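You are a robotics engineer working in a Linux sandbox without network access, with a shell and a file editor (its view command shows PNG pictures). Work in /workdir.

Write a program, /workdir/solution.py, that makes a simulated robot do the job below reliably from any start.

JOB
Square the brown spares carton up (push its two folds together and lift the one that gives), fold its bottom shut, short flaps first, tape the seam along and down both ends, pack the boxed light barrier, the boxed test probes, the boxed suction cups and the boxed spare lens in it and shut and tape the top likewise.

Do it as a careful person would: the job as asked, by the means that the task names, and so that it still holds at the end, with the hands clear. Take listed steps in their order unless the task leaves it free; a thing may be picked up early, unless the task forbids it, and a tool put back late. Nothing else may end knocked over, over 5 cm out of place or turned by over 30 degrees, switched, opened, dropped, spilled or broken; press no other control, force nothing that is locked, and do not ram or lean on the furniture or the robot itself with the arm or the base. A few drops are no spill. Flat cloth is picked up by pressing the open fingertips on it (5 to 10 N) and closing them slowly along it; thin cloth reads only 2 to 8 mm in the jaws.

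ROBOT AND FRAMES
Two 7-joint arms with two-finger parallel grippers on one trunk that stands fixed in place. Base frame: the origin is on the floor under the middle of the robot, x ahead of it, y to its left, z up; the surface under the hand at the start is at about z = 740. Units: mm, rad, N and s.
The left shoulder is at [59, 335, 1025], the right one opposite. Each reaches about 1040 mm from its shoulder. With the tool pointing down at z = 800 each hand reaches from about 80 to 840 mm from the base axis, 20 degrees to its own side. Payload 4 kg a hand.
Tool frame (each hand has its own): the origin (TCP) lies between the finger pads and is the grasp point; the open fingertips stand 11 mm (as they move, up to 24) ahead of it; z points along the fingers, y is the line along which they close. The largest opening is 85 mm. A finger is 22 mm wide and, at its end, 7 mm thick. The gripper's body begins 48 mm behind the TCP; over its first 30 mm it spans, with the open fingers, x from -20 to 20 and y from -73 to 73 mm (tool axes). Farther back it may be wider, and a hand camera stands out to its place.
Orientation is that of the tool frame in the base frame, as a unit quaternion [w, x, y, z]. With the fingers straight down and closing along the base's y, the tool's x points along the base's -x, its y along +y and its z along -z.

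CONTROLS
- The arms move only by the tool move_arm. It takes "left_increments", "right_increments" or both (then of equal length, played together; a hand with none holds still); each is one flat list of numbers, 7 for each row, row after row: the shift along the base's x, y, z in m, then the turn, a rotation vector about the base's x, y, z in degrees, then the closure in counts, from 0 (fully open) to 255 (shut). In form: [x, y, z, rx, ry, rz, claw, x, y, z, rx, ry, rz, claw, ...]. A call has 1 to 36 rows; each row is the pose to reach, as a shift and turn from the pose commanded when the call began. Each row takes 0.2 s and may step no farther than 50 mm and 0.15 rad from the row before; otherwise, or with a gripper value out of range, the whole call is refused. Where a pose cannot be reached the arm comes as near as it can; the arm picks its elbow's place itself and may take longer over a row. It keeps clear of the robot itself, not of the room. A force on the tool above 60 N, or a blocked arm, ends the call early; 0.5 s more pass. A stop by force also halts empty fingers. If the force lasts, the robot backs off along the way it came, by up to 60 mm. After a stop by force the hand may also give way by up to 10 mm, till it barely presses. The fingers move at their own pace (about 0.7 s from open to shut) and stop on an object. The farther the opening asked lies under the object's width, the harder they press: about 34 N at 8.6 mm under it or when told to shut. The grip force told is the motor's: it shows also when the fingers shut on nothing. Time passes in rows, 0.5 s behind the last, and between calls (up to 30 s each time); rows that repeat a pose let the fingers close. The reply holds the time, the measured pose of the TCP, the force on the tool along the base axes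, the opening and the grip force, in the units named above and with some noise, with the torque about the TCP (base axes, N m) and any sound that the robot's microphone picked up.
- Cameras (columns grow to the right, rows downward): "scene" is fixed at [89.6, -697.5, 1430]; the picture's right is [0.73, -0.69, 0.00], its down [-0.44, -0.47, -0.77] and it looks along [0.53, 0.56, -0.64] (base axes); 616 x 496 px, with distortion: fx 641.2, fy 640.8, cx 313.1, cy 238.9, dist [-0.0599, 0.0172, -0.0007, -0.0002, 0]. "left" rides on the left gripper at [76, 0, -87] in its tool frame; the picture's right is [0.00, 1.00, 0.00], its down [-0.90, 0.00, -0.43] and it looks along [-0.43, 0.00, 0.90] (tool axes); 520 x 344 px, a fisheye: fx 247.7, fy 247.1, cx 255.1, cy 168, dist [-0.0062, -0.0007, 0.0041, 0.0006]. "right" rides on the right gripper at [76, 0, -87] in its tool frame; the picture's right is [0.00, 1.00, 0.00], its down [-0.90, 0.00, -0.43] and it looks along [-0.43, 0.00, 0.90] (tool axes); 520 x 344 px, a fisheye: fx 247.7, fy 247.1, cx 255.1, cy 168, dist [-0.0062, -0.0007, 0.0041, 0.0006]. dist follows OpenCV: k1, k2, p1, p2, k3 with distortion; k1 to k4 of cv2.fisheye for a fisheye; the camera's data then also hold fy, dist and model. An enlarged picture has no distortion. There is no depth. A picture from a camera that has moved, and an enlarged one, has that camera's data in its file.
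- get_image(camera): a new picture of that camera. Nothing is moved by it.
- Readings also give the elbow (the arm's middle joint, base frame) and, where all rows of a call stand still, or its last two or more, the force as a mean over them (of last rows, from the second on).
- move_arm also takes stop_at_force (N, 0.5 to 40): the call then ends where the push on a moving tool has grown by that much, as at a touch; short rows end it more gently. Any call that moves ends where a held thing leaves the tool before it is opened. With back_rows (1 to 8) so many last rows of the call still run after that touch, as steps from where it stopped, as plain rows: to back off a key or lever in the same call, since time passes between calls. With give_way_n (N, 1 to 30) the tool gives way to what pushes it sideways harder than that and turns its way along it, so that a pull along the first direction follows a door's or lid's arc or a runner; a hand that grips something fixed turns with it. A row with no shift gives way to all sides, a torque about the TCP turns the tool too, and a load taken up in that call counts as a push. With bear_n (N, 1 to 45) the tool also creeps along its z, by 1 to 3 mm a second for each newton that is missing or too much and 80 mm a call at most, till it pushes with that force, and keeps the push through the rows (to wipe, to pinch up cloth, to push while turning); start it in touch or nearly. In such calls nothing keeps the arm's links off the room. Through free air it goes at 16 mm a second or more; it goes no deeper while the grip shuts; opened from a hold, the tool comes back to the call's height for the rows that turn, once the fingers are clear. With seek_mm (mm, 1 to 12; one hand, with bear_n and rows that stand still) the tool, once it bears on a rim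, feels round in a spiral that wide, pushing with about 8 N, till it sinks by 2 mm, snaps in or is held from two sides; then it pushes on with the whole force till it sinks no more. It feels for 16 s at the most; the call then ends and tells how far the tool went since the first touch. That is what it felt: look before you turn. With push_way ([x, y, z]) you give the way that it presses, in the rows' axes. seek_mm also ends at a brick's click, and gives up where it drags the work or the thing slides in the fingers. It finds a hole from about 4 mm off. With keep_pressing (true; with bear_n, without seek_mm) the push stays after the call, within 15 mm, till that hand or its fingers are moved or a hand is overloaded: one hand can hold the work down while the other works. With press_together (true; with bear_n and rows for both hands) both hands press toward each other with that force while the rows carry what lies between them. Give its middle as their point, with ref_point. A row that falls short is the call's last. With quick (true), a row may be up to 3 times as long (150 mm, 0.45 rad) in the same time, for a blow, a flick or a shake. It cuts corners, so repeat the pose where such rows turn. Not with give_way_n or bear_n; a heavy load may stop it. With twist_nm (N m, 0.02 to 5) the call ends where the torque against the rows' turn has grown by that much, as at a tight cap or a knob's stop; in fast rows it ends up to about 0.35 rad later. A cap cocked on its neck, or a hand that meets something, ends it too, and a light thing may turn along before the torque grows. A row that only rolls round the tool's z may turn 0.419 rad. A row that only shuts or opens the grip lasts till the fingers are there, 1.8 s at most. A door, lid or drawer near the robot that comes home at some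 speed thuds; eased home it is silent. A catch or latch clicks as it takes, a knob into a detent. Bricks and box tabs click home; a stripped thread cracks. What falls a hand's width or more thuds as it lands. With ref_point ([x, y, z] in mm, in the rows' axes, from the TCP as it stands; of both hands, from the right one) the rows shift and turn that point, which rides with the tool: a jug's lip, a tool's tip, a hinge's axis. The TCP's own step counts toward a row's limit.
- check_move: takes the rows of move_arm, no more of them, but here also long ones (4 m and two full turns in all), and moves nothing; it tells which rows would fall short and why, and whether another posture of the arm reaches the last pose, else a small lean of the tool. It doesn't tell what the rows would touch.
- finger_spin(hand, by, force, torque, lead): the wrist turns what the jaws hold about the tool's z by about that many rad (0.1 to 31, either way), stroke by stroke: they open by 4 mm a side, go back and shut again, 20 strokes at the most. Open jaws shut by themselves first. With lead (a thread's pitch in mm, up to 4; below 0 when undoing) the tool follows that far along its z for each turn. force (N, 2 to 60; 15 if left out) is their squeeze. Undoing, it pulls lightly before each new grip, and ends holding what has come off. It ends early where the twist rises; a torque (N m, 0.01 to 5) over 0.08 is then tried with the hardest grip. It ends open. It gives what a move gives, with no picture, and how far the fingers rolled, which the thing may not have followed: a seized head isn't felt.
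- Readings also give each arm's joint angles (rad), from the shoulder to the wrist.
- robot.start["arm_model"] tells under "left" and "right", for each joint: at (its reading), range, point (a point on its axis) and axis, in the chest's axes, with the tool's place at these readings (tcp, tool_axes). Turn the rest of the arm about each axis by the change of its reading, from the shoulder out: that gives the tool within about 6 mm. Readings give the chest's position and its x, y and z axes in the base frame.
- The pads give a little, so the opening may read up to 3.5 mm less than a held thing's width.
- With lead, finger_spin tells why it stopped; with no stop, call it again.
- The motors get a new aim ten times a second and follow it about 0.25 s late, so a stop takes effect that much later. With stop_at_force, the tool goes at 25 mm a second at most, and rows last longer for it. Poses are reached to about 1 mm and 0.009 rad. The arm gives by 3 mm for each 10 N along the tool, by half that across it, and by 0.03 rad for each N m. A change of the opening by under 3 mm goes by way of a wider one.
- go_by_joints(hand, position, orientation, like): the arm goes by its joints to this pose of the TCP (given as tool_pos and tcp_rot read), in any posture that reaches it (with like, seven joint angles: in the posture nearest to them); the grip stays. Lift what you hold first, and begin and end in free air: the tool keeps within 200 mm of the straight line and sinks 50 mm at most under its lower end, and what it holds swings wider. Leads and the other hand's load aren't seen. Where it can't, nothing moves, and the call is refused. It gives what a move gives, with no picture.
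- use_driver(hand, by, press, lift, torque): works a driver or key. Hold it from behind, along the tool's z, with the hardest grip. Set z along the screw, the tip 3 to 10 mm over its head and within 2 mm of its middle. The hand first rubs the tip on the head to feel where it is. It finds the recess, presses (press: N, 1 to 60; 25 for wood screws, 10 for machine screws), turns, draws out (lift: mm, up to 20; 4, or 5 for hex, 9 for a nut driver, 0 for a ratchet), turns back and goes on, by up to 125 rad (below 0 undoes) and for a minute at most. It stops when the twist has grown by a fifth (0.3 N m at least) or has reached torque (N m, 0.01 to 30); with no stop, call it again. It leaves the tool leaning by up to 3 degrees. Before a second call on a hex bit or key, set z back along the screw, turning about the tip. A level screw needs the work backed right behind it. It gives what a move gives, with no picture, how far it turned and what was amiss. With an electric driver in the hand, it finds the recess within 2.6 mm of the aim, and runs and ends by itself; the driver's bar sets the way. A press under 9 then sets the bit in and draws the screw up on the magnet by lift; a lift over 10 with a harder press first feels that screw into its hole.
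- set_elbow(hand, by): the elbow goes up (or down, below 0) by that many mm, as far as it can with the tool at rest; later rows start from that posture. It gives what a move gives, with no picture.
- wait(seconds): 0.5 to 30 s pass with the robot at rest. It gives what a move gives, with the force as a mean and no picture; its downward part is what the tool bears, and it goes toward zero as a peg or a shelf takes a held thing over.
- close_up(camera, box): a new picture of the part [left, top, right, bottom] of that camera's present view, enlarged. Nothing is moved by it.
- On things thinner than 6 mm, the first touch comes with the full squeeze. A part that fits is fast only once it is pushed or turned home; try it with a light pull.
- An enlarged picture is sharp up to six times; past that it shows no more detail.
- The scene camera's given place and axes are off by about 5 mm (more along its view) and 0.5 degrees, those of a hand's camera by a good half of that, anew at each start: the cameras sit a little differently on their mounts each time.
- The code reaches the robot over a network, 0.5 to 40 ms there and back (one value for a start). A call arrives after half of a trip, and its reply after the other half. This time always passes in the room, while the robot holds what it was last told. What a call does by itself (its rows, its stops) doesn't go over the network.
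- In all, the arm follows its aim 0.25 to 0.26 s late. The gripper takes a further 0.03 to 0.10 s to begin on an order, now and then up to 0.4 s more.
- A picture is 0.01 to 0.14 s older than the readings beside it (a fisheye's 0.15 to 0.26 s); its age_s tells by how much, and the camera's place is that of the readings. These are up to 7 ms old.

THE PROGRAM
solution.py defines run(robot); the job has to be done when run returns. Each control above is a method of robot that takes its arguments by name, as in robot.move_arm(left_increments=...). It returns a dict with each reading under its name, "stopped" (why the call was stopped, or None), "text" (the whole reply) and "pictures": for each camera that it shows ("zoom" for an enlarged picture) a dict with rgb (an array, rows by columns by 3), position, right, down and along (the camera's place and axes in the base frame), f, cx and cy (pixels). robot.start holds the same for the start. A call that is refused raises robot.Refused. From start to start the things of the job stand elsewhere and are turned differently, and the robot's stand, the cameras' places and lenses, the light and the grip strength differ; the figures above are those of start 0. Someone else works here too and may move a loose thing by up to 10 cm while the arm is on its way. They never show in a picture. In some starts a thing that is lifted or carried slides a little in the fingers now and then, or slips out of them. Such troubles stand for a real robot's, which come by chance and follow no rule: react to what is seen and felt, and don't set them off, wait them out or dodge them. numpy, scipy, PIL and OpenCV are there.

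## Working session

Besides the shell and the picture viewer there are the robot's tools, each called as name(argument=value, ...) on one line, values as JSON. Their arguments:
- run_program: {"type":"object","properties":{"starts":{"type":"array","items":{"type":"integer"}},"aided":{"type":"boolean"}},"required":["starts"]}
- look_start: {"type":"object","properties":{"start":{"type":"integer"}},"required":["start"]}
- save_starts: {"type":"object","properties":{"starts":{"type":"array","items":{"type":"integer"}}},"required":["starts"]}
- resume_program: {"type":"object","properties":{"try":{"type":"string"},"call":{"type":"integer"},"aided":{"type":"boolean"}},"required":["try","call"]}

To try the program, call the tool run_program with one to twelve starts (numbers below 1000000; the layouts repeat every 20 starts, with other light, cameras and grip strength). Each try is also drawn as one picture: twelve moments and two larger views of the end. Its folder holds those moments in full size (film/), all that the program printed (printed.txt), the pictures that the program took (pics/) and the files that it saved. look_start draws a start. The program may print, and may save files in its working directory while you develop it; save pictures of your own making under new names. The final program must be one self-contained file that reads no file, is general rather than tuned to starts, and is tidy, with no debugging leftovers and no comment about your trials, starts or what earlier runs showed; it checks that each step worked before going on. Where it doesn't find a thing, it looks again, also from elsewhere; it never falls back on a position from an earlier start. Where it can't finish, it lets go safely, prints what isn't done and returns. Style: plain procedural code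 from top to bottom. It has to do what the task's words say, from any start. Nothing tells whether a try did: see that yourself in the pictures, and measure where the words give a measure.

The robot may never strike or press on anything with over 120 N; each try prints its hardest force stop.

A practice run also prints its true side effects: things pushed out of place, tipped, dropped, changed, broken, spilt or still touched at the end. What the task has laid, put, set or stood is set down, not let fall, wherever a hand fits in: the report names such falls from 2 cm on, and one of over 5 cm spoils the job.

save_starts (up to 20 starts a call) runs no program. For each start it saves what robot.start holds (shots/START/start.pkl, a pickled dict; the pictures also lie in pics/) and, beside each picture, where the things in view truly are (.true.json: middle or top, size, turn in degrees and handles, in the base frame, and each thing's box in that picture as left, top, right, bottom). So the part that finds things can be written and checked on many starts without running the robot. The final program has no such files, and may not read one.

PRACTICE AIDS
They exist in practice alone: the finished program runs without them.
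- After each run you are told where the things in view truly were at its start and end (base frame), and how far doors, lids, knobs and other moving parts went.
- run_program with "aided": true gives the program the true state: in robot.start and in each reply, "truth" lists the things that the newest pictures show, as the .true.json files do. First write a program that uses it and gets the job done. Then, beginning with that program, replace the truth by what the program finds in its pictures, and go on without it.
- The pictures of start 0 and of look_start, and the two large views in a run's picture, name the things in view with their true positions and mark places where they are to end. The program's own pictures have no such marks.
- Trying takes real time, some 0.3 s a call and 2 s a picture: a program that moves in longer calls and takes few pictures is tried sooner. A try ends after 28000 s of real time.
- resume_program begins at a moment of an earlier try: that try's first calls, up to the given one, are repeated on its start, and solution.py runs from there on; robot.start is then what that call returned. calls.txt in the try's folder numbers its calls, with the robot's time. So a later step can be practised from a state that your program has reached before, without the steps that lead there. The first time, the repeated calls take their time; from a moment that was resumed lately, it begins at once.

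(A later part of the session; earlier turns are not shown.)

```bash
cd /workdir; cat prog/a_core.py
```

```text
"""Squares the brown spares carton up, tapes its bottom, packs four boxes and tapes its top.

Poses are 4 x 4 matrices in mm. A carton's frame has its origin in the middle of the walls,
y along the seam (to the robot's left), x away from the robot and z up.
"""

from contextlib import suppress
from types import SimpleNamespace

import cv2
import numpy as np
from scipy.optimize import minimize
from scipy.spatial.transform import Rotation

X, Y, Z = np.eye(3)
BASE = np.eye(4)
HANDS = ("left", "right")
TABLE = 740.0

rig = SimpleNamespace(robot=None, reply=None, aim={}, claw={}, held={}, camera_error={}, sounds=[])


class Failure(Exception):
    """A step did not work."""


class OutOfReach(Failure):
    """An arm can't take a pose."""


class NotFound(Failure):
    """A thing is not to be seen."""


class Slipped(Failure):
    """A held thing has left the fingers."""


# ---------------------------------------------------------------- geometry

def unit(vector):
    vector = np.asarray(vector, float)
    return vector / np.linalg.norm(vector)


def sin(degrees):
    return np.sin(np.radians(degrees))


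def cos(degrees):
    return np.cos(np.radians(degrees))


def at(x=0.0, y=0.0, z=0.0):
    pose = np.eye(4)
    pose[:3, 3] = x, y, z
    return pose


def rotated(rotation):
    pose = np.eye(4)
    pose[:3, :3] = rotation
    return pose


def turn(axis, degrees):
    return rotated(cv2.Rodrigues(unit(axis) * np.radians(degrees))[0])


def aimed(fingers, camera):
    """The tool's orientation with the fingers along one direction, the camera toward another."""
    z = unit(fingers)
    x = unit(camera - z * np.dot(camera, z))
    return rotated(np.c_[x, np.cross(z, x), z])


def spot(pose):
    return pose[:3, 3].copy()


def heading(pose):
    return np.degrees(np.arctan2(pose[1, 0], pose[0, 0]))


def apart(first, second):
    return np.linalg.norm(spot(first) - spot(second))


def wrapped(degrees, period=360):
    return (degrees + period / 2) % period - period / 2


def placed(pose, points):
    return np.asarray(points, float) @ pose[:3, :3].T + pose[:3, 3]


def rotation_between(first, second):
    return Rotation.from_matrix(second[:3, :3] @ first[:3, :3].T).as_rotvec()


def blend(first, second, share):
    rotation = Rotation.from_rotvec(share * rotation_between(first, second)).as_matrix()
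    return at(*(spot(first) + share * (spot(second) - spot(first)))) @ rotated(rotation @ first[:3, :3])


def sweep(first, last, step):
    return np.linspace(first, last, int(np.ceil(abs(last - first) / step)) + 1)


# ---------------------------------------------------------------- the arms

def measured(hand):
    w, x, y, z = rig.reply[hand + "_tcp_rot"]
    return at(*rig.reply[hand + "_tool_pos"]) @ rotated(Rotation.from_quat([x, y, z, w]).as_matrix())


def force(hand):
    return np.array(rig.reply[hand + "_wrist_force"])


def opening(hand):
    return rig.reply[hand + "_grip_width"]


def set_opening(hand, width):
    """The fingers go to this width (mm) during the hand's next move."""
    rig.claw[hand] = int(np.clip(round(3 * (85 - width)), 0, 255))


def take_reply(reply):
    rig.reply = reply
    for line in reply["text"].splitlines():
        if line.startswith("heard:"):
            rig.sounds += [sound.strip() for sound in line[6:].split(",")]


def connect(robot):
    rig.robot, rig.reply, rig.held, rig.sounds = robot, robot.start, {}, []
    for hand in HANDS:
        rig.aim[hand], rig.camera_error[hand] = measured(hand), np.zeros(3)
        set_opening(hand, opening(hand))


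def hold(hand, thing):
    """From now on every move checks that the thing is still in the fingers."""
    rig.held[hand], thing.width = thing, opening(hand)


def check_hold():
    for hand, thing in list(rig.held.items()):
        if opening(hand) < thing.width - 5:
            del rig.held[hand]
            thing.fallen = True
            state('SLIPPED', 'scene'); log('   ', thing.name, spot(measured(hand)))  #dev
            raise Slipped(f"the {thing.name} has slipped out of the fingers")


def rows_between(first, second, step, swing):
    """Rows (a pose for each hand) that lead from one set of poses to another."""
    count = 1
    for hand in second:
        angle = np.linalg.norm(rotation_between(first[hand], second[hand]))
        count = max(count, int(np.ceil(max(apart(first[hand], second[hand]) / step, angle / swing) - 1e-6)))
    return [{hand: blend(first[hand], second[hand], k / count) for hand in second}
            for k in range(1, count + 1)]


def send_rows(rows, options):
    """Plays up to 36 rows and returns how many of them were reached."""
    increments = {}
    for hand in rows[0]:
        start = rig.aim[hand]
        increments[hand + "_increments"] = [
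            float(value) for row in rows
            for value in (*(spot(row[hand]) - spot(start)) / 1000,
                          *np.degrees(rotation_between(start, row[hand])), rig.claw[hand])]
    take_reply(rig.robot.move_arm(**increments, **options))
    stop = rig.reply["stopped"] or "".join(
        line for line in rig.reply["text"].splitlines() if "out of reach" in line)
    played = int(stop.split("row ")[1].split()[0].strip(":,")) if "row " in stop else len(rows)
    rig.aim.update(rows[played - 1])
    for hand in HANDS:
        if rig.reply["stopped"] or f"{hand} hand out of reach" in stop:
            rig.aim[hand] = measured(hand)
    if stop: log('   stop:', stop[:170], 'F', force('left'), force('right'))  #dev
    check_hold()
    return played - bool(stop), stop


def move(left=None, right=None, frame=BASE, step=45.0, swing=0.14, touch=None, **options):
    """Moves the hands together through poses given in a frame.

    step is the length of a row in mm, one for all poses or one for each. With touch (N) the
    move ends where the hand meets that force; whether it did is returned.
    """
    paths = {hand: np.reshape(poses, (-1, 4, 4))
             for hand, poses in zip(HANDS, (left, right)) if poses is not None}
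    count = max(len(path) for path in paths.values())
    rows, last = [], rig.aim
    for index, length in enumerate(np.broadcast_to(step, count)):
        goal = {hand: frame @ path[min(index, len(path) - 1)] for hand, path in paths.items()}
        rows += rows_between(last, goal, length, swing)
        last = goal
    setbacks, before = 0, dict(rig.aim)
    while rows:
        reached, stop = send_rows(rows[:36], {"stop_at_force": touch} if touch else options)
        rows = rows[reached:]
        if "as much as was asked" in stop:
            return True
        if stop:
            setbacks += 1
            if setbacks > 2 or not ("left the tool" in stop or "out of reach" in stop):
                raise (OutOfReach if "out of reach" in stop else Failure)(stop)
            if rig.reply["stopped"]:
                rows = [before | row for row in rows]
            rows = rows_between(rig.aim, rows[0], 45.0, 0.14) + rows[1:]
    return False


def move_one(hand, poses, **options):
    return move(**{hand: poses}, **options)


def loosen(*hands):
    """Opens fingers a little during their next move, so that what they press on does not count as held."""
    for hand in hands:
        rig.claw[hand] = max(rig.claw[hand] - 12, 0)


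def grip(hand, width):
    set_opening(hand, width)
    move_one(hand, rig.aim[hand])


def release(hand, width):
    rig.held.pop(hand, None)
    grip(hand, width)


def bear(hand, poses, frame, way, push, step):
    """Moves a hand through poses in a frame while it pushes along a way with a force.

    Returns the frame, shifted as far as the hand has had to creep for that.
    """
    move_one(hand, poses, frame=frame, step=step, bear_n=push, push_way=way.tolist())
    creep = (spot(measured(hand)) - spot(rig.aim[hand])) @ way + 0.2 * push
    rig.aim[hand] = at(*creep * way) @ rig.aim[hand]
    log('   bear %.1f' % creep, force('left'), force(hand), rig.sounds)  #dev
    if creep > 25:
        raise Failure(f"the {hand} hand finds nothing to press on")
    return at(*creep * way) @ frame


SHOULDER = np.array([60, 335.4, 1024.9])
UPPER_ARM, FOREARM, HAND = 421.0, 314.0, 309.0
JOINT_LIMITS = np.radians([170, 120, 170, 142, 170, 114, 170])


def side_of(hand):
    return 1 if hand == "left" else -1


def from_shoulder(hand, pose):
    """Where the wrist is, seen from the shoulder."""
    return placed(pose, (0, 0, -HAND)) - SHOULDER * (1, side_of(hand), 1)


def elbow_place(hand, pose, swing):
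    """Where the elbow is, seen from the shoulder, when it is swung outward from its highest place by an angle."""
    wrist = from_shoulder(hand, pose)
    span, way = np.linalg.norm(wrist), unit(wrist)
    along = (span ** 2 + UPPER_ARM ** 2 - FOREARM ** 2) / (2 * span)
    across = placed(turn(way, -side_of(hand) * swing), unit(Z - way * way[2]))
    return along * way + np.sqrt(max(UPPER_ARM ** 2 - along ** 2, 1)) * across


def swing_elbow(hand, swing):
    """Raises or lowers the elbow to a swing with the hand at rest; an elbow that points inward is only raised."""
    for _ in range(3):
        before, elbow = measured(hand), rig.reply[hand + "_elbow"] - SHOULDER * (1, side_of(hand), 1)
        outward = elbow @ (elbow_place(hand, before, 90) - elbow_place(hand, before, -90)) > 0
        rise = (elbow_place(hand, before, swing * outward) - elbow)[2]
        if abs(rise) < 12:
            break
        take_reply(rig.robot.set_elbow(hand=hand, by=float(np.clip(rise, -400, 400))))
        if apart(measured(hand), before) > 2:
            rig.aim[hand] = measured(hand) @ np.linalg.inv(before) @ rig.aim[hand]
        check_hold()
        joints('elbow %d by %d moved %.1f' % (swing, rise, apart(measured(hand), before)))  #dev


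def posture(hand, pose, swing=0):
    """The plain joint angles for a pose and a swing of the elbow."""
    side, wrist, elbow = side_of(hand), from_shoulder(hand, pose), elbow_place(hand, pose, swing)
    frame, angles = Rotation.identity(), []
    for link in (elbow, wrist - elbow):
        x, y, z = frame.inv().apply(unit(link))
        ahead = -1 if not angles and link[:2] @ wrist[:2] < 0 else 1
        angles += [np.arctan2(ahead * y, ahead * x), ahead * np.arccos(z)]
        frame = frame * Rotation.from_euler("ZY", angles[-2:])
    angles += list((frame.inv() * Rotation.from_matrix((pose @ turn(Z, 180))[:3, :3])).as_euler("ZYZ"))
    return np.array(angles) * (-side, 1, side, 1, side, 1, side)


def strain(hand, pose, swing=0):
    """How near a pose takes an arm to one of its limits: 1 at the limit."""
    return max(*np.abs(posture(hand, pose, swing)) / JOINT_LIMITS, np.linalg.norm(from_shoulder(hand, pose)) / 728)


def go_by_joints(hand, pose, angles):
    """Returns whether the arm found a way to the pose."""
    x, y, z, w = Rotation.from_matrix(pose[:3, :3]).as_quat()
    try:
        take_reply(rig.robot.go_by_joints(hand=hand, position=spot(pose).tolist(), orientation=[w, x, y, z],
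                                          like=angles.tolist()))
    except rig.robot.Refused as why:
        log('   REFUSED', hand, np.degrees(angles).round(), why); joints()  #dev
        return False
    dev_travel(hand, angles)  #dev
    stop = rig.reply["stopped"]
    rig.aim.update({hand: measured(hand) for hand in HANDS} if stop else {hand: pose})
    if stop: log('   stop:', stop[:170])  #dev
    check_hold()
    if stop and "left the tool" not in stop:
        raise Failure(stop)
    return not stop


def travel(hand, pose, swing=0):
    """Takes a hand through free air by the arm's joints, so that the arm ends in a plain posture."""
    swings = sorted(swing + np.array([0, 15, -15, 30, -30]), key=lambda swing: max(strain(hand, pose, swing), 1))
    if not any(go_by_joints(hand, pose, posture(hand, pose, swing)) for swing in swings[:3]):
        move_one(hand, pose)


def wrist_bend(hand, pose):
    """The least angle between the forearm and the fingers that a pose allows."""
    wrist = from_shoulder(hand, pose)
    span = np.linalg.norm(wrist)
    at_wrist = np.arccos(np.clip((span ** 2 + FOREARM ** 2 - UPPER_ARM ** 2) / (2 * span * FOREARM), -1, 1))
    return np.degrees(np.arccos(wrist @ pose[:3, 2] / span) - at_wrist)


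def within_reach(hand, pose):
    """The pose, shifted on its level if the arm would have to stretch, fold or bend too far."""
    wrist = from_shoulder(hand, pose)
    nearest, farthest = np.sqrt(np.maximum(np.array([275, 722]) ** 2 - wrist[2] ** 2, 1))
    radius = np.hypot(*wrist[:2])
    for allowed in sweep(np.clip(radius, nearest, farthest), nearest, 8):
        shifted = at(*wrist[:2] * (allowed / radius - 1)) @ pose
        if wrist_bend(hand, shifted) < 107:
            break
    return shifted


def aloft(hand, pose):
    """The pose, lifted to where the hand clears everything on the table."""
    return within_reach(hand, at(z=max(1040 - spot(pose)[2], 0)) @ pose)


def fly(left=None, right=None):
    """Takes the hands up, across and down to their goals."""
    goals = {hand: pose for hand, pose in zip(HANDS, (left, right)) if pose is not None}
    far = [hand for hand, goal in goals.items()
           if apart(rig.aim[hand], goal) > 30 or np.linalg.norm(rotation_between(rig.aim[hand], goal)) > 0.5]
    if any(spot(rig.aim[hand])[2] < 1030 for hand in far):
        move(**{hand: aloft(hand, rig.aim[hand]) for hand in far})
    for hand in far:
        travel(hand, aloft(hand, goals[hand]))
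    if any(not np.allclose(rig.aim[hand], goal, atol=1e-3) or abs(85 - rig.claw[hand] / 3 - opening(hand)) > 12
           for hand, goal in goals.items()):
        move(**goals)


PARKING = {"left": at(430, 280, 1120) @ aimed(-Z, Y), "right": at(430, -520, 1120) @ aimed(-Z, X)}


def park(*hands):
    """Takes hands out of the way."""
    fly(**{hand: PARKING[hand] for hand in hands})


def back_off(*hands):
    """Draws hands back from whatever they touch."""
    for hand in hands:
        if hand not in rig.held:
            set_opening(hand, max(opening(hand) + 4, 30))
    with suppress(Failure):
        move(**{hand: [rig.aim[hand], at(z=15) @ rig.aim[hand] @ at(z=-40)] for hand in hands}, step=10)
```

```bash
cd /workdir; cat prog/b_vision.py; cat prog/z_dev.py
```

```text
# ---------------------------------------------------------------- seeing

# A thing's frame lies on the table under its middle. Its shape is a list of convex parts.
MAP_CORNER, MAP_CELLS, CELL = np.array([100.0, -840.0]), (200, 340), 4.0
FINGER_ROW = 185


def block(length, width, height, x=0.0, y=0.0, bottom=0.0):
    return np.array([(x + a * length / 2, y + b * width / 2, z)
                     for a in (-1, 1) for b in (-1, 1) for z in (bottom, height)])


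def colour_masks(rgb):
    """Tells the pixels apart by their colour, taking the teal table as the reference."""
    red, green, blue = np.log(cv2.GaussianBlur(np.float32(rgb), (0, 0), 0.6) + 4).transpose(2, 0, 1)
    red, blue, light = red - green, blue - green, green - 5.1
    teal = (red < -0.25) & (abs(blue) < 0.14) & (light > -1)
    if teal.sum() > 3000:
        red, blue, light = [layer - np.median(layer[teal]) for layer in (red, blue, light)]
        red -= 0.42
    grey = (abs(red) < 0.17) & (abs(blue) < 0.13)
    dark = (grey & (light < -0.55)) | (light < -2.3)
    dark[FINGER_ROW:] |= grown(grown(dark[FINGER_ROW:], -2), 11) > 0
    orange = (red > 0.25) & (blue < -0.6) & (light > -0.9)
    masks = {"table": (red < -0.22) & (abs(blue) < 0.15),
             "brown": (red > 0.04) & (red > -0.3 * blue) & (red - blue > 0.25) & ~orange,
             "orange": orange,
             "red": (red > 0.55) & (blue > -0.4),
             "print": (red > 0.36) & (blue > -0.35),
             "blue": blue > 0.18,
             "yellow": (blue < -0.35) & (red > -0.14) & (red < -0.3 * blue),
             "green": (blue < -0.2) & (red < -0.14),
             "white": grey,
             "seen": True}
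    masks["ground"] = masks["table"] | masks["brown"]
    masks["gun"] = masks["red"] | orange | grey
    return {name: mask & ~dark for name, mask in masks.items()}


def view_of(hand, picture):
    axes = np.array([picture["right"], picture["down"], picture["along"]])
    position = np.array(picture["position"]) + measured(hand)[:3, :3] @ rig.camera_error[hand]
    return SimpleNamespace(picture=picture, axes=axes, position=position, masks=colour_masks(picture["rgb"]))


def sampled(view, layers, points):
    """What some layers of a fisheye's picture show at a grid of points in space."""
    rays = (points - view.position) @ view.axes.T
    radius = np.hypot(rays[..., 0], rays[..., 1]) + 1e-9
    angle = np.minimum(np.arctan2(radius, rays[..., 2]), 1.4)
    picture = view.picture
    scale = angle * np.polyval([*picture["dist"][::-1], 1], angle ** 2) / radius
    columns = np.float32(picture["f"] * scale * rays[..., 0] + picture["cx"])
    rows = np.float32(picture["fy"] * scale * rays[..., 1] + picture["cy"])
    return [cv2.remap(np.float32(layer), columns, rows, cv2.INTER_LINEAR) for layer in layers]


def level_grid(height, corner, cells, cell):
    xs, ys = np.meshgrid(*[corner[axis] + cell * np.arange(cells[axis]) for axis in (0, 1)])
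    return np.stack([xs, ys, np.full_like(xs, height)], -1)


def from_above(view, names, height, corner=MAP_CORNER, cells=MAP_CELLS, cell=CELL):
    """Colour masks of a view as maps of a level plane: columns along x, rows along y."""
    return sampled(view, [view.masks[name] for name in names], level_grid(height, corner, cells, cell))


def steepness(view, height=TABLE, corner=MAP_CORNER, cells=MAP_CELLS, cell=CELL):
    """A map of how steeply a view looks down on a level plane, 1 at the most."""
    rays = level_grid(height, corner, cells, cell) - view.position
    return np.float32(-rays[..., 2] / np.linalg.norm(rays, axis=-1))


def map_points(mask):
    return MAP_CORNER + CELL * np.argwhere(mask)[:, ::-1]


def filled(outlines, corner=MAP_CORNER, cells=MAP_CELLS, cell=CELL):
    """A map on which the convex hulls of some sets of points are filled."""
    canvas = np.zeros(cells[::-1], np.uint8)
    for points in outlines:
        hull = cv2.convexHull(np.int32(np.round((points[:, :2] - corner) / cell * 16)))
        cv2.fillConvexPoly(canvas, hull, 1, shift=4)
    return canvas


def grown(mask, cells):
    size = 2 * abs(int(cells)) + 1
    disc = cv2.getStructuringElement(cv2.MORPH_ELLIPSE, (size, size))
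    return (cv2.dilate if cells > 0 else cv2.erode)(np.uint8(mask), disc)


def search(views, colour, backdrop, parts, region):
    """The pose within a region of the map at which a thing's outline matches its colour best."""
    height = TABLE + max(part[:, 2].max() for part in parts)
    own, table, seen = np.sum([steepness(view) ** 8 * from_above(view, (colour, backdrop, "seen"), height)
                               for view in views], axis=0)
    own, table = own / np.maximum(seen, 0.005), table / np.maximum(seen, 0.005)
    reach = int(max(np.hypot(part[:, 0], part[:, 1]).max() for part in parts) / CELL) + 6
    best, pose = -1.0, None
    for yaw in range(-180, 180, 10):
        inside = filled([placed(turn(Z, yaw), part) for part in parts], -reach * CELL, (2 * reach + 1,) * 2)
        around = grown(inside, 6) - grown(inside, 1)
        match = (cv2.filter2D(own, -1, np.float32(inside / inside.sum() - around / around.sum()))
                 * cv2.filter2D(table, -1, np.float32(around / around.sum())) * region)
        row, column = np.unravel_index(match.argmax(), match.shape)
        if match[row, column] > best:
            best, pose = match[row, column], at(*(MAP_CORNER + CELL * np.array([column, row])), TABLE) @ turn(Z, yaw)
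    return pose


def fit(view, colour, shape, guess, form=()):
    """Fits a thing's silhouette to a view, starting from a guess at its pose.

    shape gives the thing's parts; its arguments, if any, are fitted too, starting from form.
    The answer's quality, from 0 to 1, tells how well the silhouette's edge follows the colour's.
    """
    height = TABLE + max(part[:, 2].max() for part in shape(*form))

    def pose_at(values):
        return at(*values[:2]) @ guess @ turn(Z, values[2])

    def silhouette(values):
        rays = [placed(pose_at(values), part) - view.position for part in shape(*values[3:])]
        return [view.position + ray * (height - view.position[2]) / ray[:, 2:] for ray in rays]

    values = np.array([0.0, 0.0, 0.0, *form])
    extent = np.vstack(silhouette(values))[:, :2]
    cell = max(np.ptp(extent, axis=0).max() / 300, 0.5)
    window = extent.min(0) - 60, tuple(np.int32((np.ptp(extent, axis=0) + 120) / cell)), cell
    own, table, seen = from_above(view, (colour, "table", "seen"), height, *window)
    weight = (own - table - 0.25 * (seen - own - table)) * steepness(view, height, *window) ** 3
    for spread in (10, 2):
        values = minimize(lambda values: -cv2.sumElems(weight * filled(silhouette(values), *window))[0], values,
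                          method="Nelder-Mead",
                          options={"initial_simplex": np.r_[[values], values + spread * np.eye(len(values))],
                                   "xatol": 0.15, "fatol": np.inf}).x
    inside = filled(silhouette(values), *window)
    near, far = np.array([0.008, 0.033]) * np.linalg.norm(spot(guess) - view.position) / cell
    inner, outer = grown(inside, -near) - grown(inside, -far), grown(inside, far) - grown(inside, near)
    quality = (own * inner).sum() / max((seen * inner).sum(), 0.6 * inner.sum(), 1) - (own * outer).sum() / max(outer.sum(), 1)
    return SimpleNamespace(pose=pose_at(values), form=values[3:], quality=quality, score=(weight * inside).sum() * cell ** 2)


def share_of(view, colour, part, pose):
    """How much of a part's top shows a colour."""
    window = spot(pose)[:2] - 200, (200, 200), 2.0
    mask, = from_above(view, [colour], spot(pose)[2] + part[:, 2].max(), *window)
    return mask[filled([placed(pose, part)], *window) > 0].mean()


def tape_contrast(view, points, across):
    """How much more orange a view is on a band of the tape's width, through some points, than beside it."""
    offsets = np.arange(-41, 42, 2)
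    grid = points[:, None] + offsets[:, None] * across
    red, _, blue = np.log(np.array(sampled(view, view.picture["rgb"].transpose(2, 0, 1), grid)) + 8)
    return (red - blue)[:, abs(offsets) < 24].mean(axis=1) - (red - blue)[:, abs(offsets) > 24].mean(axis=1)


def flat_carton():
    return [block(241, 337, 8)]


def lying_carton(angle):
    """The carton on a long wall, its short walls at an angle to the table."""
    return [np.r_[block(242, 205, 0, y=70 * cos(angle)),
                  block(242, 205, 0, y=-70 * cos(angle)) + (6 + 140 * abs(sin(angle))) * Z]]


def standing_carton(height):
    def shape(angle):
        return [np.vstack([block(0, 205, height, side * 72.5 * sin(angle), side * 70 * cos(angle)) for side in (1, -1)])]
    return shape


def half_shut_carton(middle):
    """The standing carton with its short flaps down and its long flaps up."""
    return lambda: [block(145, 205, middle + 49), *[block(3, 198, middle + 121, side * 71) for side in (1, -1)]]


def tape_gun():
    """The gun's red parts: the hub of its roll, and its handle."""
    hub = np.array([(35.5 + 35.5 * cos(angle), 10.8 + 35.5 * sin(angle), 55) for angle in range(0, 360, 15)])
    return [hub, block(128, 21, 42, -88, -17, 16)]


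def upturned_gun():
    """The gun with its side plate up: the roll, the handle and the two halves of the plate."""
    roll = np.array([(36 + 53 * cos(angle), 53 * sin(angle) - 9, z) for angle in range(0, 360, 15) for z in (5, 54)])
    return [roll, block(112, 20, 36, -96, 18, 8), block(105, 54, 55, 13, 6, 51),
            np.array([(66, -22, 59), (20, 38, 57), (140, 60, 63), (149, 50, 63)])]


# ---------------------------------------------------------------- finding things

CAMERA = at(76, 0, -87) @ turn(Y, -11.5)


def eye(point, distance, camera, gaze=-Z):
    """The tool's pose that has a point in the middle of the view that the fingers leave free."""
    return at(*point) @ aimed(gaze, camera) @ at(z=-distance) @ np.linalg.inv(CAMERA)


def go_to_look(**goals):
    """Takes hands as near to their viewpoints as they come."""
    try:
        fly(**{hand: within_reach(hand, goal) for hand, goal in goals.items()})
    except OutOfReach:
        pass


def snapshot(hand):
    take_reply(rig.robot.wait(seconds=0.5))
    return view_of(hand, rig.robot.get_image(camera=hand)["pictures"][hand])


def survey(hands, shift=0):
    """Views of the table from high above."""
    views = []
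    for hand in hands:
        set_opening(hand, 85)
    for x, tilt in ((390, 0), (530, 25)):
        go_to_look(**{hand: at(x, (170 if hand == "left" else -400) + shift, 1130) @ turn(Y, -tilt) @ aimed(-Z, X)
                      for hand in hands})
        views += [snapshot(hand) for hand in hands]
    return views


def refit(view, thing):
    """Updates a thing's pose from a view if it is seen well there."""
    found = fit(view, thing.colour, thing.shape, thing.pose, thing.form)
    dev_fit(thing, found, view)  #dev
    if found.quality > 0.5:
        thing.pose, thing.form = found.pose, found.form
    return found.quality > 0.5


def seek(views, thing):
    """Sets a thing's pose to its best match in some views; of two like ends, the one nearer its old turn."""
    pose = search(views, thing.colour, "ground" if thing.fallen else "table", thing.shape(*thing.form), bench.region)
    reversed_ = thing.name != bench.gun.name and abs(wrapped(heading(pose) - heading(thing.pose))) > 90
    thing.pose = pose @ turn(Z, 180 * reversed_)


def locate(hand, thing, viewpoint):
    """Looks at a thing from a viewpoint, a function of its pose, until it is seen where it was expected."""
    shifts = [0, -150 * side_of(hand), 100 * side_of(hand)]
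    for _ in range(7):
        go_to_look(**{hand: viewpoint(thing.pose)})
        view, expected = snapshot(hand), thing.pose
        if not refit(view, thing):
            seek([view], thing)
            if not refit(view, thing):
                if not shifts:
                    break
                thing.pose = expected
                seek(survey([hand], shifts.pop(0)), thing)
                continue
        if apart(thing.pose, expected) < 25 and abs(wrapped(heading(thing.pose) - heading(expected))) < 15:
            return view
    raise NotFound(f"the {thing.name} is not found")


def calibrate(hand, thing):
    """Finds how far a hand's camera sits from its given place by looking at one thing from two sides."""
    top = max(part[:, 2].max() for part in thing.shape()) * Z
    for _ in range(3):
        equations, places = [], []
        for camera in (-Y, Y):
            locate(hand, thing, lambda pose: eye(spot(pose) + top, 240, camera))
            equations.append(np.c_[np.eye(2), -measured(hand)[:2, :2]])
            places.append(spot(thing.pose)[:2])
        error = np.linalg.lstsq(np.vstack(equations), np.hstack(places), rcond=None)[0][2:]
        log('   calibrated', hand, error)  #dev
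        if np.abs(error).max() < 10:
            rig.camera_error[hand] = np.r_[error, 0]
            return


import os, pickle, glob, builtins, time
from PIL import Image
np.set_printoptions(precision=1, suppress=True, linewidth=220)
_log = open('log.txt', 'w'); _calls = open('calls.pkl', 'wb')
dev = SimpleNamespace(n=0, truth={}, fresh=[], pics=True, heard=0, end='b', fits=[], npic=2)
def log(*a): builtins.print(*a, file=_log, flush=True)
class Counted:
    def __init__(s, r): s.r = r; s.Refused = r.Refused; s.start = r.start
    def __getattr__(s, k):
        def f(**kw):
            dev.n += 1
            before = bench_state()
            r = getattr(s.r, k)(**kw)
            pickle.dump((dev.n, k, kw, {a: b for a, b in r.items() if a not in ('pictures',)}, before), _calls); _calls.flush()
            if r.get('truth') and k == 'get_image':
                dev.fresh = r['truth']; dev.truth.update({t['name']: t for t in r['truth']})
            return r
        return f
def ab(n): return ''.join(w[0] for w in n[20:].replace(' flap', '').split())
def state(tag, cam=None):
    s = ''
    if cam: rig.robot.get_image(camera=cam)
    if dev.aided and tag in dev.tags:
        if cam != 'scene': rig.robot.get_image(camera='scene')
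        c = dev.truth.get('brown spares carton') or {}
        s = '%s %s %s %s' % ([int(v) for v in c.get('centre', [])], c.get('yaw'), c.get('tilt'), ' '.join(sorted('%s=%.0f' % (ab(t['name']), t['now']) for t in dev.fresh if 'now' in t and 'carton' in t['name'] and abs(t['now']) > 2 and ab(t['name']) not in ('bw', 'rw'))))
    else: dev.fresh = []
    snd = rig.sounds[dev.heard:]; dev.heard = len(rig.sounds)
    log('%-9s t%.0f #%d' % (tag, rig.reply['clock'], dev.n), s, 'F', force('left'), force('right'), 'w %.0f %.0f' % (opening('left'), opening('right')), {k: snd.count(k) for k in set(snd)} or '')
dev.tags = ('45', '95', 'shorts', '52', 'held', 'free', 'FAILED')
def joints(tag=''):
    log('   q', tag, *[np.degrees(rig.reply[h + '_joint angles']).round().astype(int) for h in HANDS])
def expect(**least):
    for t in dev.fresh:
        k = ab(t['name'])
        if 'now' in t and k[1:] == dev.end and t['now'] < least.get(k[0], -99): log('   UNEXPECTED', k, t['now'])
def dev_fit(thing, found, view):
    s = ''; t = dev.truth.get({'tape gun': 'red tape gun', 'carton': 'brown spares carton'}.get(thing.name, thing.name))
    if t and view is not None and not any(f['name'] == t['name'] for f in dev.fresh): t = None
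    if t:
        c, yaw, per = np.array(t['centre'][:2]), t['yaw'], 90
        if thing.name == 'carton':
            th = dev.truth.get('brown spares carton left wall', {'now': 90})['now']; P = found.pose
            yaw = heading(P) + wrapped(yaw - heading(P), 90); M = at(*c, 0) @ turn(Z, yaw)
            if t['tilt'] < 45: cands = [placed(M, (0, s_ * 70 * cos(th), 0))[:2] for s_ in (1, -1)]
            else: cands = [placed(M, (s_ * 71.5, -70 * cos(th), 0))[:2] for s_ in (1, -1)]
            c = min(cands, key=lambda p: np.linalg.norm(p - spot(P)[:2])); s = ' th %.0f' % th
        s = 'err %s %.1f' % (spot(found.pose)[:2] - c, wrapped(heading(found.pose) - yaw, per)) + s
    log('   fit t%.0f %s' % (rig.reply['clock'], thing.name[-9:]), spot(found.pose)[:2].round(), '%.1f' % heading(found.pose), np.array(found.form) if len(found.form) else '', 'q%.2f' % found.quality, s)
    if view is not None:
        dev.fits.append(dict(name=thing.name, given=list(view.picture['position']), position=view.position, parts=thing.shape(*found.form), pose=found.pose, guess=thing.pose, q=found.quality, colour=thing.colour))
        pickle.dump(dev.fits, open('fits.pkl', 'wb'))
def dev_map(area):
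    o = np.zeros(area.shape + (3,), np.uint8); o[bench.free > 0] = 0, 110, 120; o[area > 0] += np.uint8([90, 0, 0])
    for t in (*bench.boxes, bench.gun): o[footprint(t) > 0] = dict(blue=(0, 0, 255), yellow=(255, 255, 0), green=(0, 255, 0), white=(255, 255, 255), red=(255, 0, 0))[t.colour]
    Image.fromarray(o.transpose(1, 0, 2)[::-1, ::-1]).save('map.png')
def variant(n):
    import fcntl
    with open('/workdir/variant.cnt', 'r+') as f:
        fcntl.flock(f, fcntl.LOCK_EX); k = int(f.read() or 0); f.seek(0); f.write(str(k + 1)); f.truncate()
    log('VARIANT', k % n); return k % n
def dev_travel(hand, angles):
    off = np.degrees(np.array(rig.reply[hand + '_joint angles']) - angles)
    if np.abs(off).max() > 20: joints('OFF LIKE %s %s' % (hand, off.round()))
def dev_gun():
    g = [t for t in dev.fresh if t['name'] == 'red tape gun']
    if g:
        G = measured('right') @ np.linalg.inv(GUN_GRASP); c = placed(np.linalg.inv(G), g[0]['centre'])
        log('   gun truly', c, 'by tilt %.1f by yaw %.1f' % ((g[0]['tilt'] - np.degrees(np.arccos(G[2, 2]))) / cos(42), wrapped(heading(G) - g[0]['yaw']) / sin(42)))
def dev_tip():
    s = ''
    if dev.aided:
        rig.robot.get_image(camera='scene'); g = [t for t in dev.fresh if t['name'] == 'red tape gun']; c = dev.truth['brown spares carton']
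        if g:
            g = g[0]
            def err(a):
                G = measured('right') @ np.linalg.inv(GUN_GRASP @ at(z=17) @ turn(Y, a) @ at(z=-17))
                return ((np.degrees(np.arccos(G[2, 2])) - g['tilt']) / .5) ** 2 + (wrapped(heading(G) - g['yaw']) * np.hypot(*G[:2, 0]) / .7) ** 2 + ((placed(np.linalg.inv(G), g['centre'])[2] - 29) / .7) ** 2
            a = min(np.arange(-15, 15, .1), key=err); G = measured('right') @ np.linalg.inv(GUN_GRASP @ at(z=17) @ turn(Y, a) @ at(z=-17))
            C = at(*c['centre'][:2], 0) @ turn(Z, heading(bench.carton.pose) + wrapped(c['yaw'] - heading(bench.carton.pose), 90))
            C = min((C @ at(s * 71.5) for s in (1, -1)), key=lambda P: np.linalg.norm(spot(P)[:2] - spot(bench.carton.pose)[:2]))
            s = 'true %.1f roller %s carton %s' % (a, placed(np.linalg.inv(C) @ G, ROLLER)[:2], placed(np.linalg.inv(bench.carton.pose), spot(C))[:2])
    log('   tip', 'believed %.1f' % -np.degrees(rotation_between(bench.gun.grasp, GUN_GRASP))[1], s)
_run = run
def run(robot):
    dev.aided = bool(robot.start.get('truth')); dev.truth = {t['name']: t for t in robot.start.get('truth') or []}
    _run(Counted(robot))
def load_calls(p):
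    o = []; f = open(p + '/calls.pkl', 'rb')
    try:
        while 1: o.append(pickle.load(f))
    except EOFError: return o
def pose_in(r, h):
    w, x, y, z = r[h + '_tcp_rot']; return at(*r[h + '_tool_pos']) @ rotated(Rotation.from_quat([x, y, z, w]).as_matrix())
def aims_of(C):
    aim, claw, out = {}, {}, {}
    for n, k, kw, r, *rest in C:
        if rest: aim = dict(rest[0]['aim']); claw = dict(rest[0]['claw'])
        if k == 'move_arm':
            stop = r['stopped'] or ''.join(l for l in r['text'].splitlines() if 'out of reach' in l)
            for h in HANDS:
                inc = kw.get(h + '_increments')
                if inc:
                    R = np.reshape(inc, (-1, 7)); row = R[(int(stop.split('row ')[1].split()[0].strip(':,')) if 'row ' in stop else len(R)) - 1]; claw[h] = int(row[6])
                    if h in aim: aim[h] = at(*spot(aim[h]) + row[:3] * 1000) @ rotated(Rotation.from_rotvec(np.radians(row[3:6])).as_matrix() @ aim[h][:3, :3])
                if h not in aim or r['stopped'] or h + ' hand out of reach' in stop: aim[h] = pose_in(r, h)
        elif k == 'go_by_joints':
            w, x, y, z = kw['orientation']; aim[kw['hand']] = at(*kw['position']) @ rotated(Rotation.from_quat([x, y, z, w]).as_matrix())
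        out[n] = dict(aim), dict(claw)
    return out
def bench_state():
    b = {k: v for k, v in vars(bench).items() if k not in ('boxes', 'gun', 'carton', 'held', 'free', 'region')}
    things = [*getattr(bench, 'boxes', []), *[getattr(bench, k) for k in ('gun', 'carton') if hasattr(bench, k)]]
    if hasattr(bench, 'free') and not os.path.exists('maps.pkl'): pickle.dump((bench.free, bench.region), open('maps.pkl', 'wb'))
    return dict(aim=dict(rig.aim), claw=dict(rig.claw), err=dict(rig.camera_error), bench=b, things={t.name: {k: v for k, v in vars(t).items() if k != 'shape'} for t in things}, held={h: t.name for h, t in rig.held.items()})
def restore(robot, run, call):
    """the program's state as it was just before call + 1"""
    p = '/workdir/runs/' + run; C = load_calls(p); dev.aided = bool(robot.start.get('truth'))
    connect(Counted(robot)); dev.n = call; list_things()
    nxt = [c for c in C if c[0] == call + 1][0]
    if len(nxt) > 4:
        s = nxt[4]; rig.aim.update(s['aim']); rig.camera_error.update(s['err']); vars(bench).update(s['bench'])
        rig.claw.update(aims_of(C)[call][1]); bench.free, bench.region = pickle.load(open(p + '/maps.pkl', 'rb'))
        for t in (*bench.boxes, bench.gun, bench.carton):
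            vars(t).update(s['things'][t.name]); rig.held.update({h: t for h, name in s['held'].items() if name == t.name})
    else:
        a, c = aims_of(C)[call]; rig.aim.update(a); rig.claw.update(c)
```

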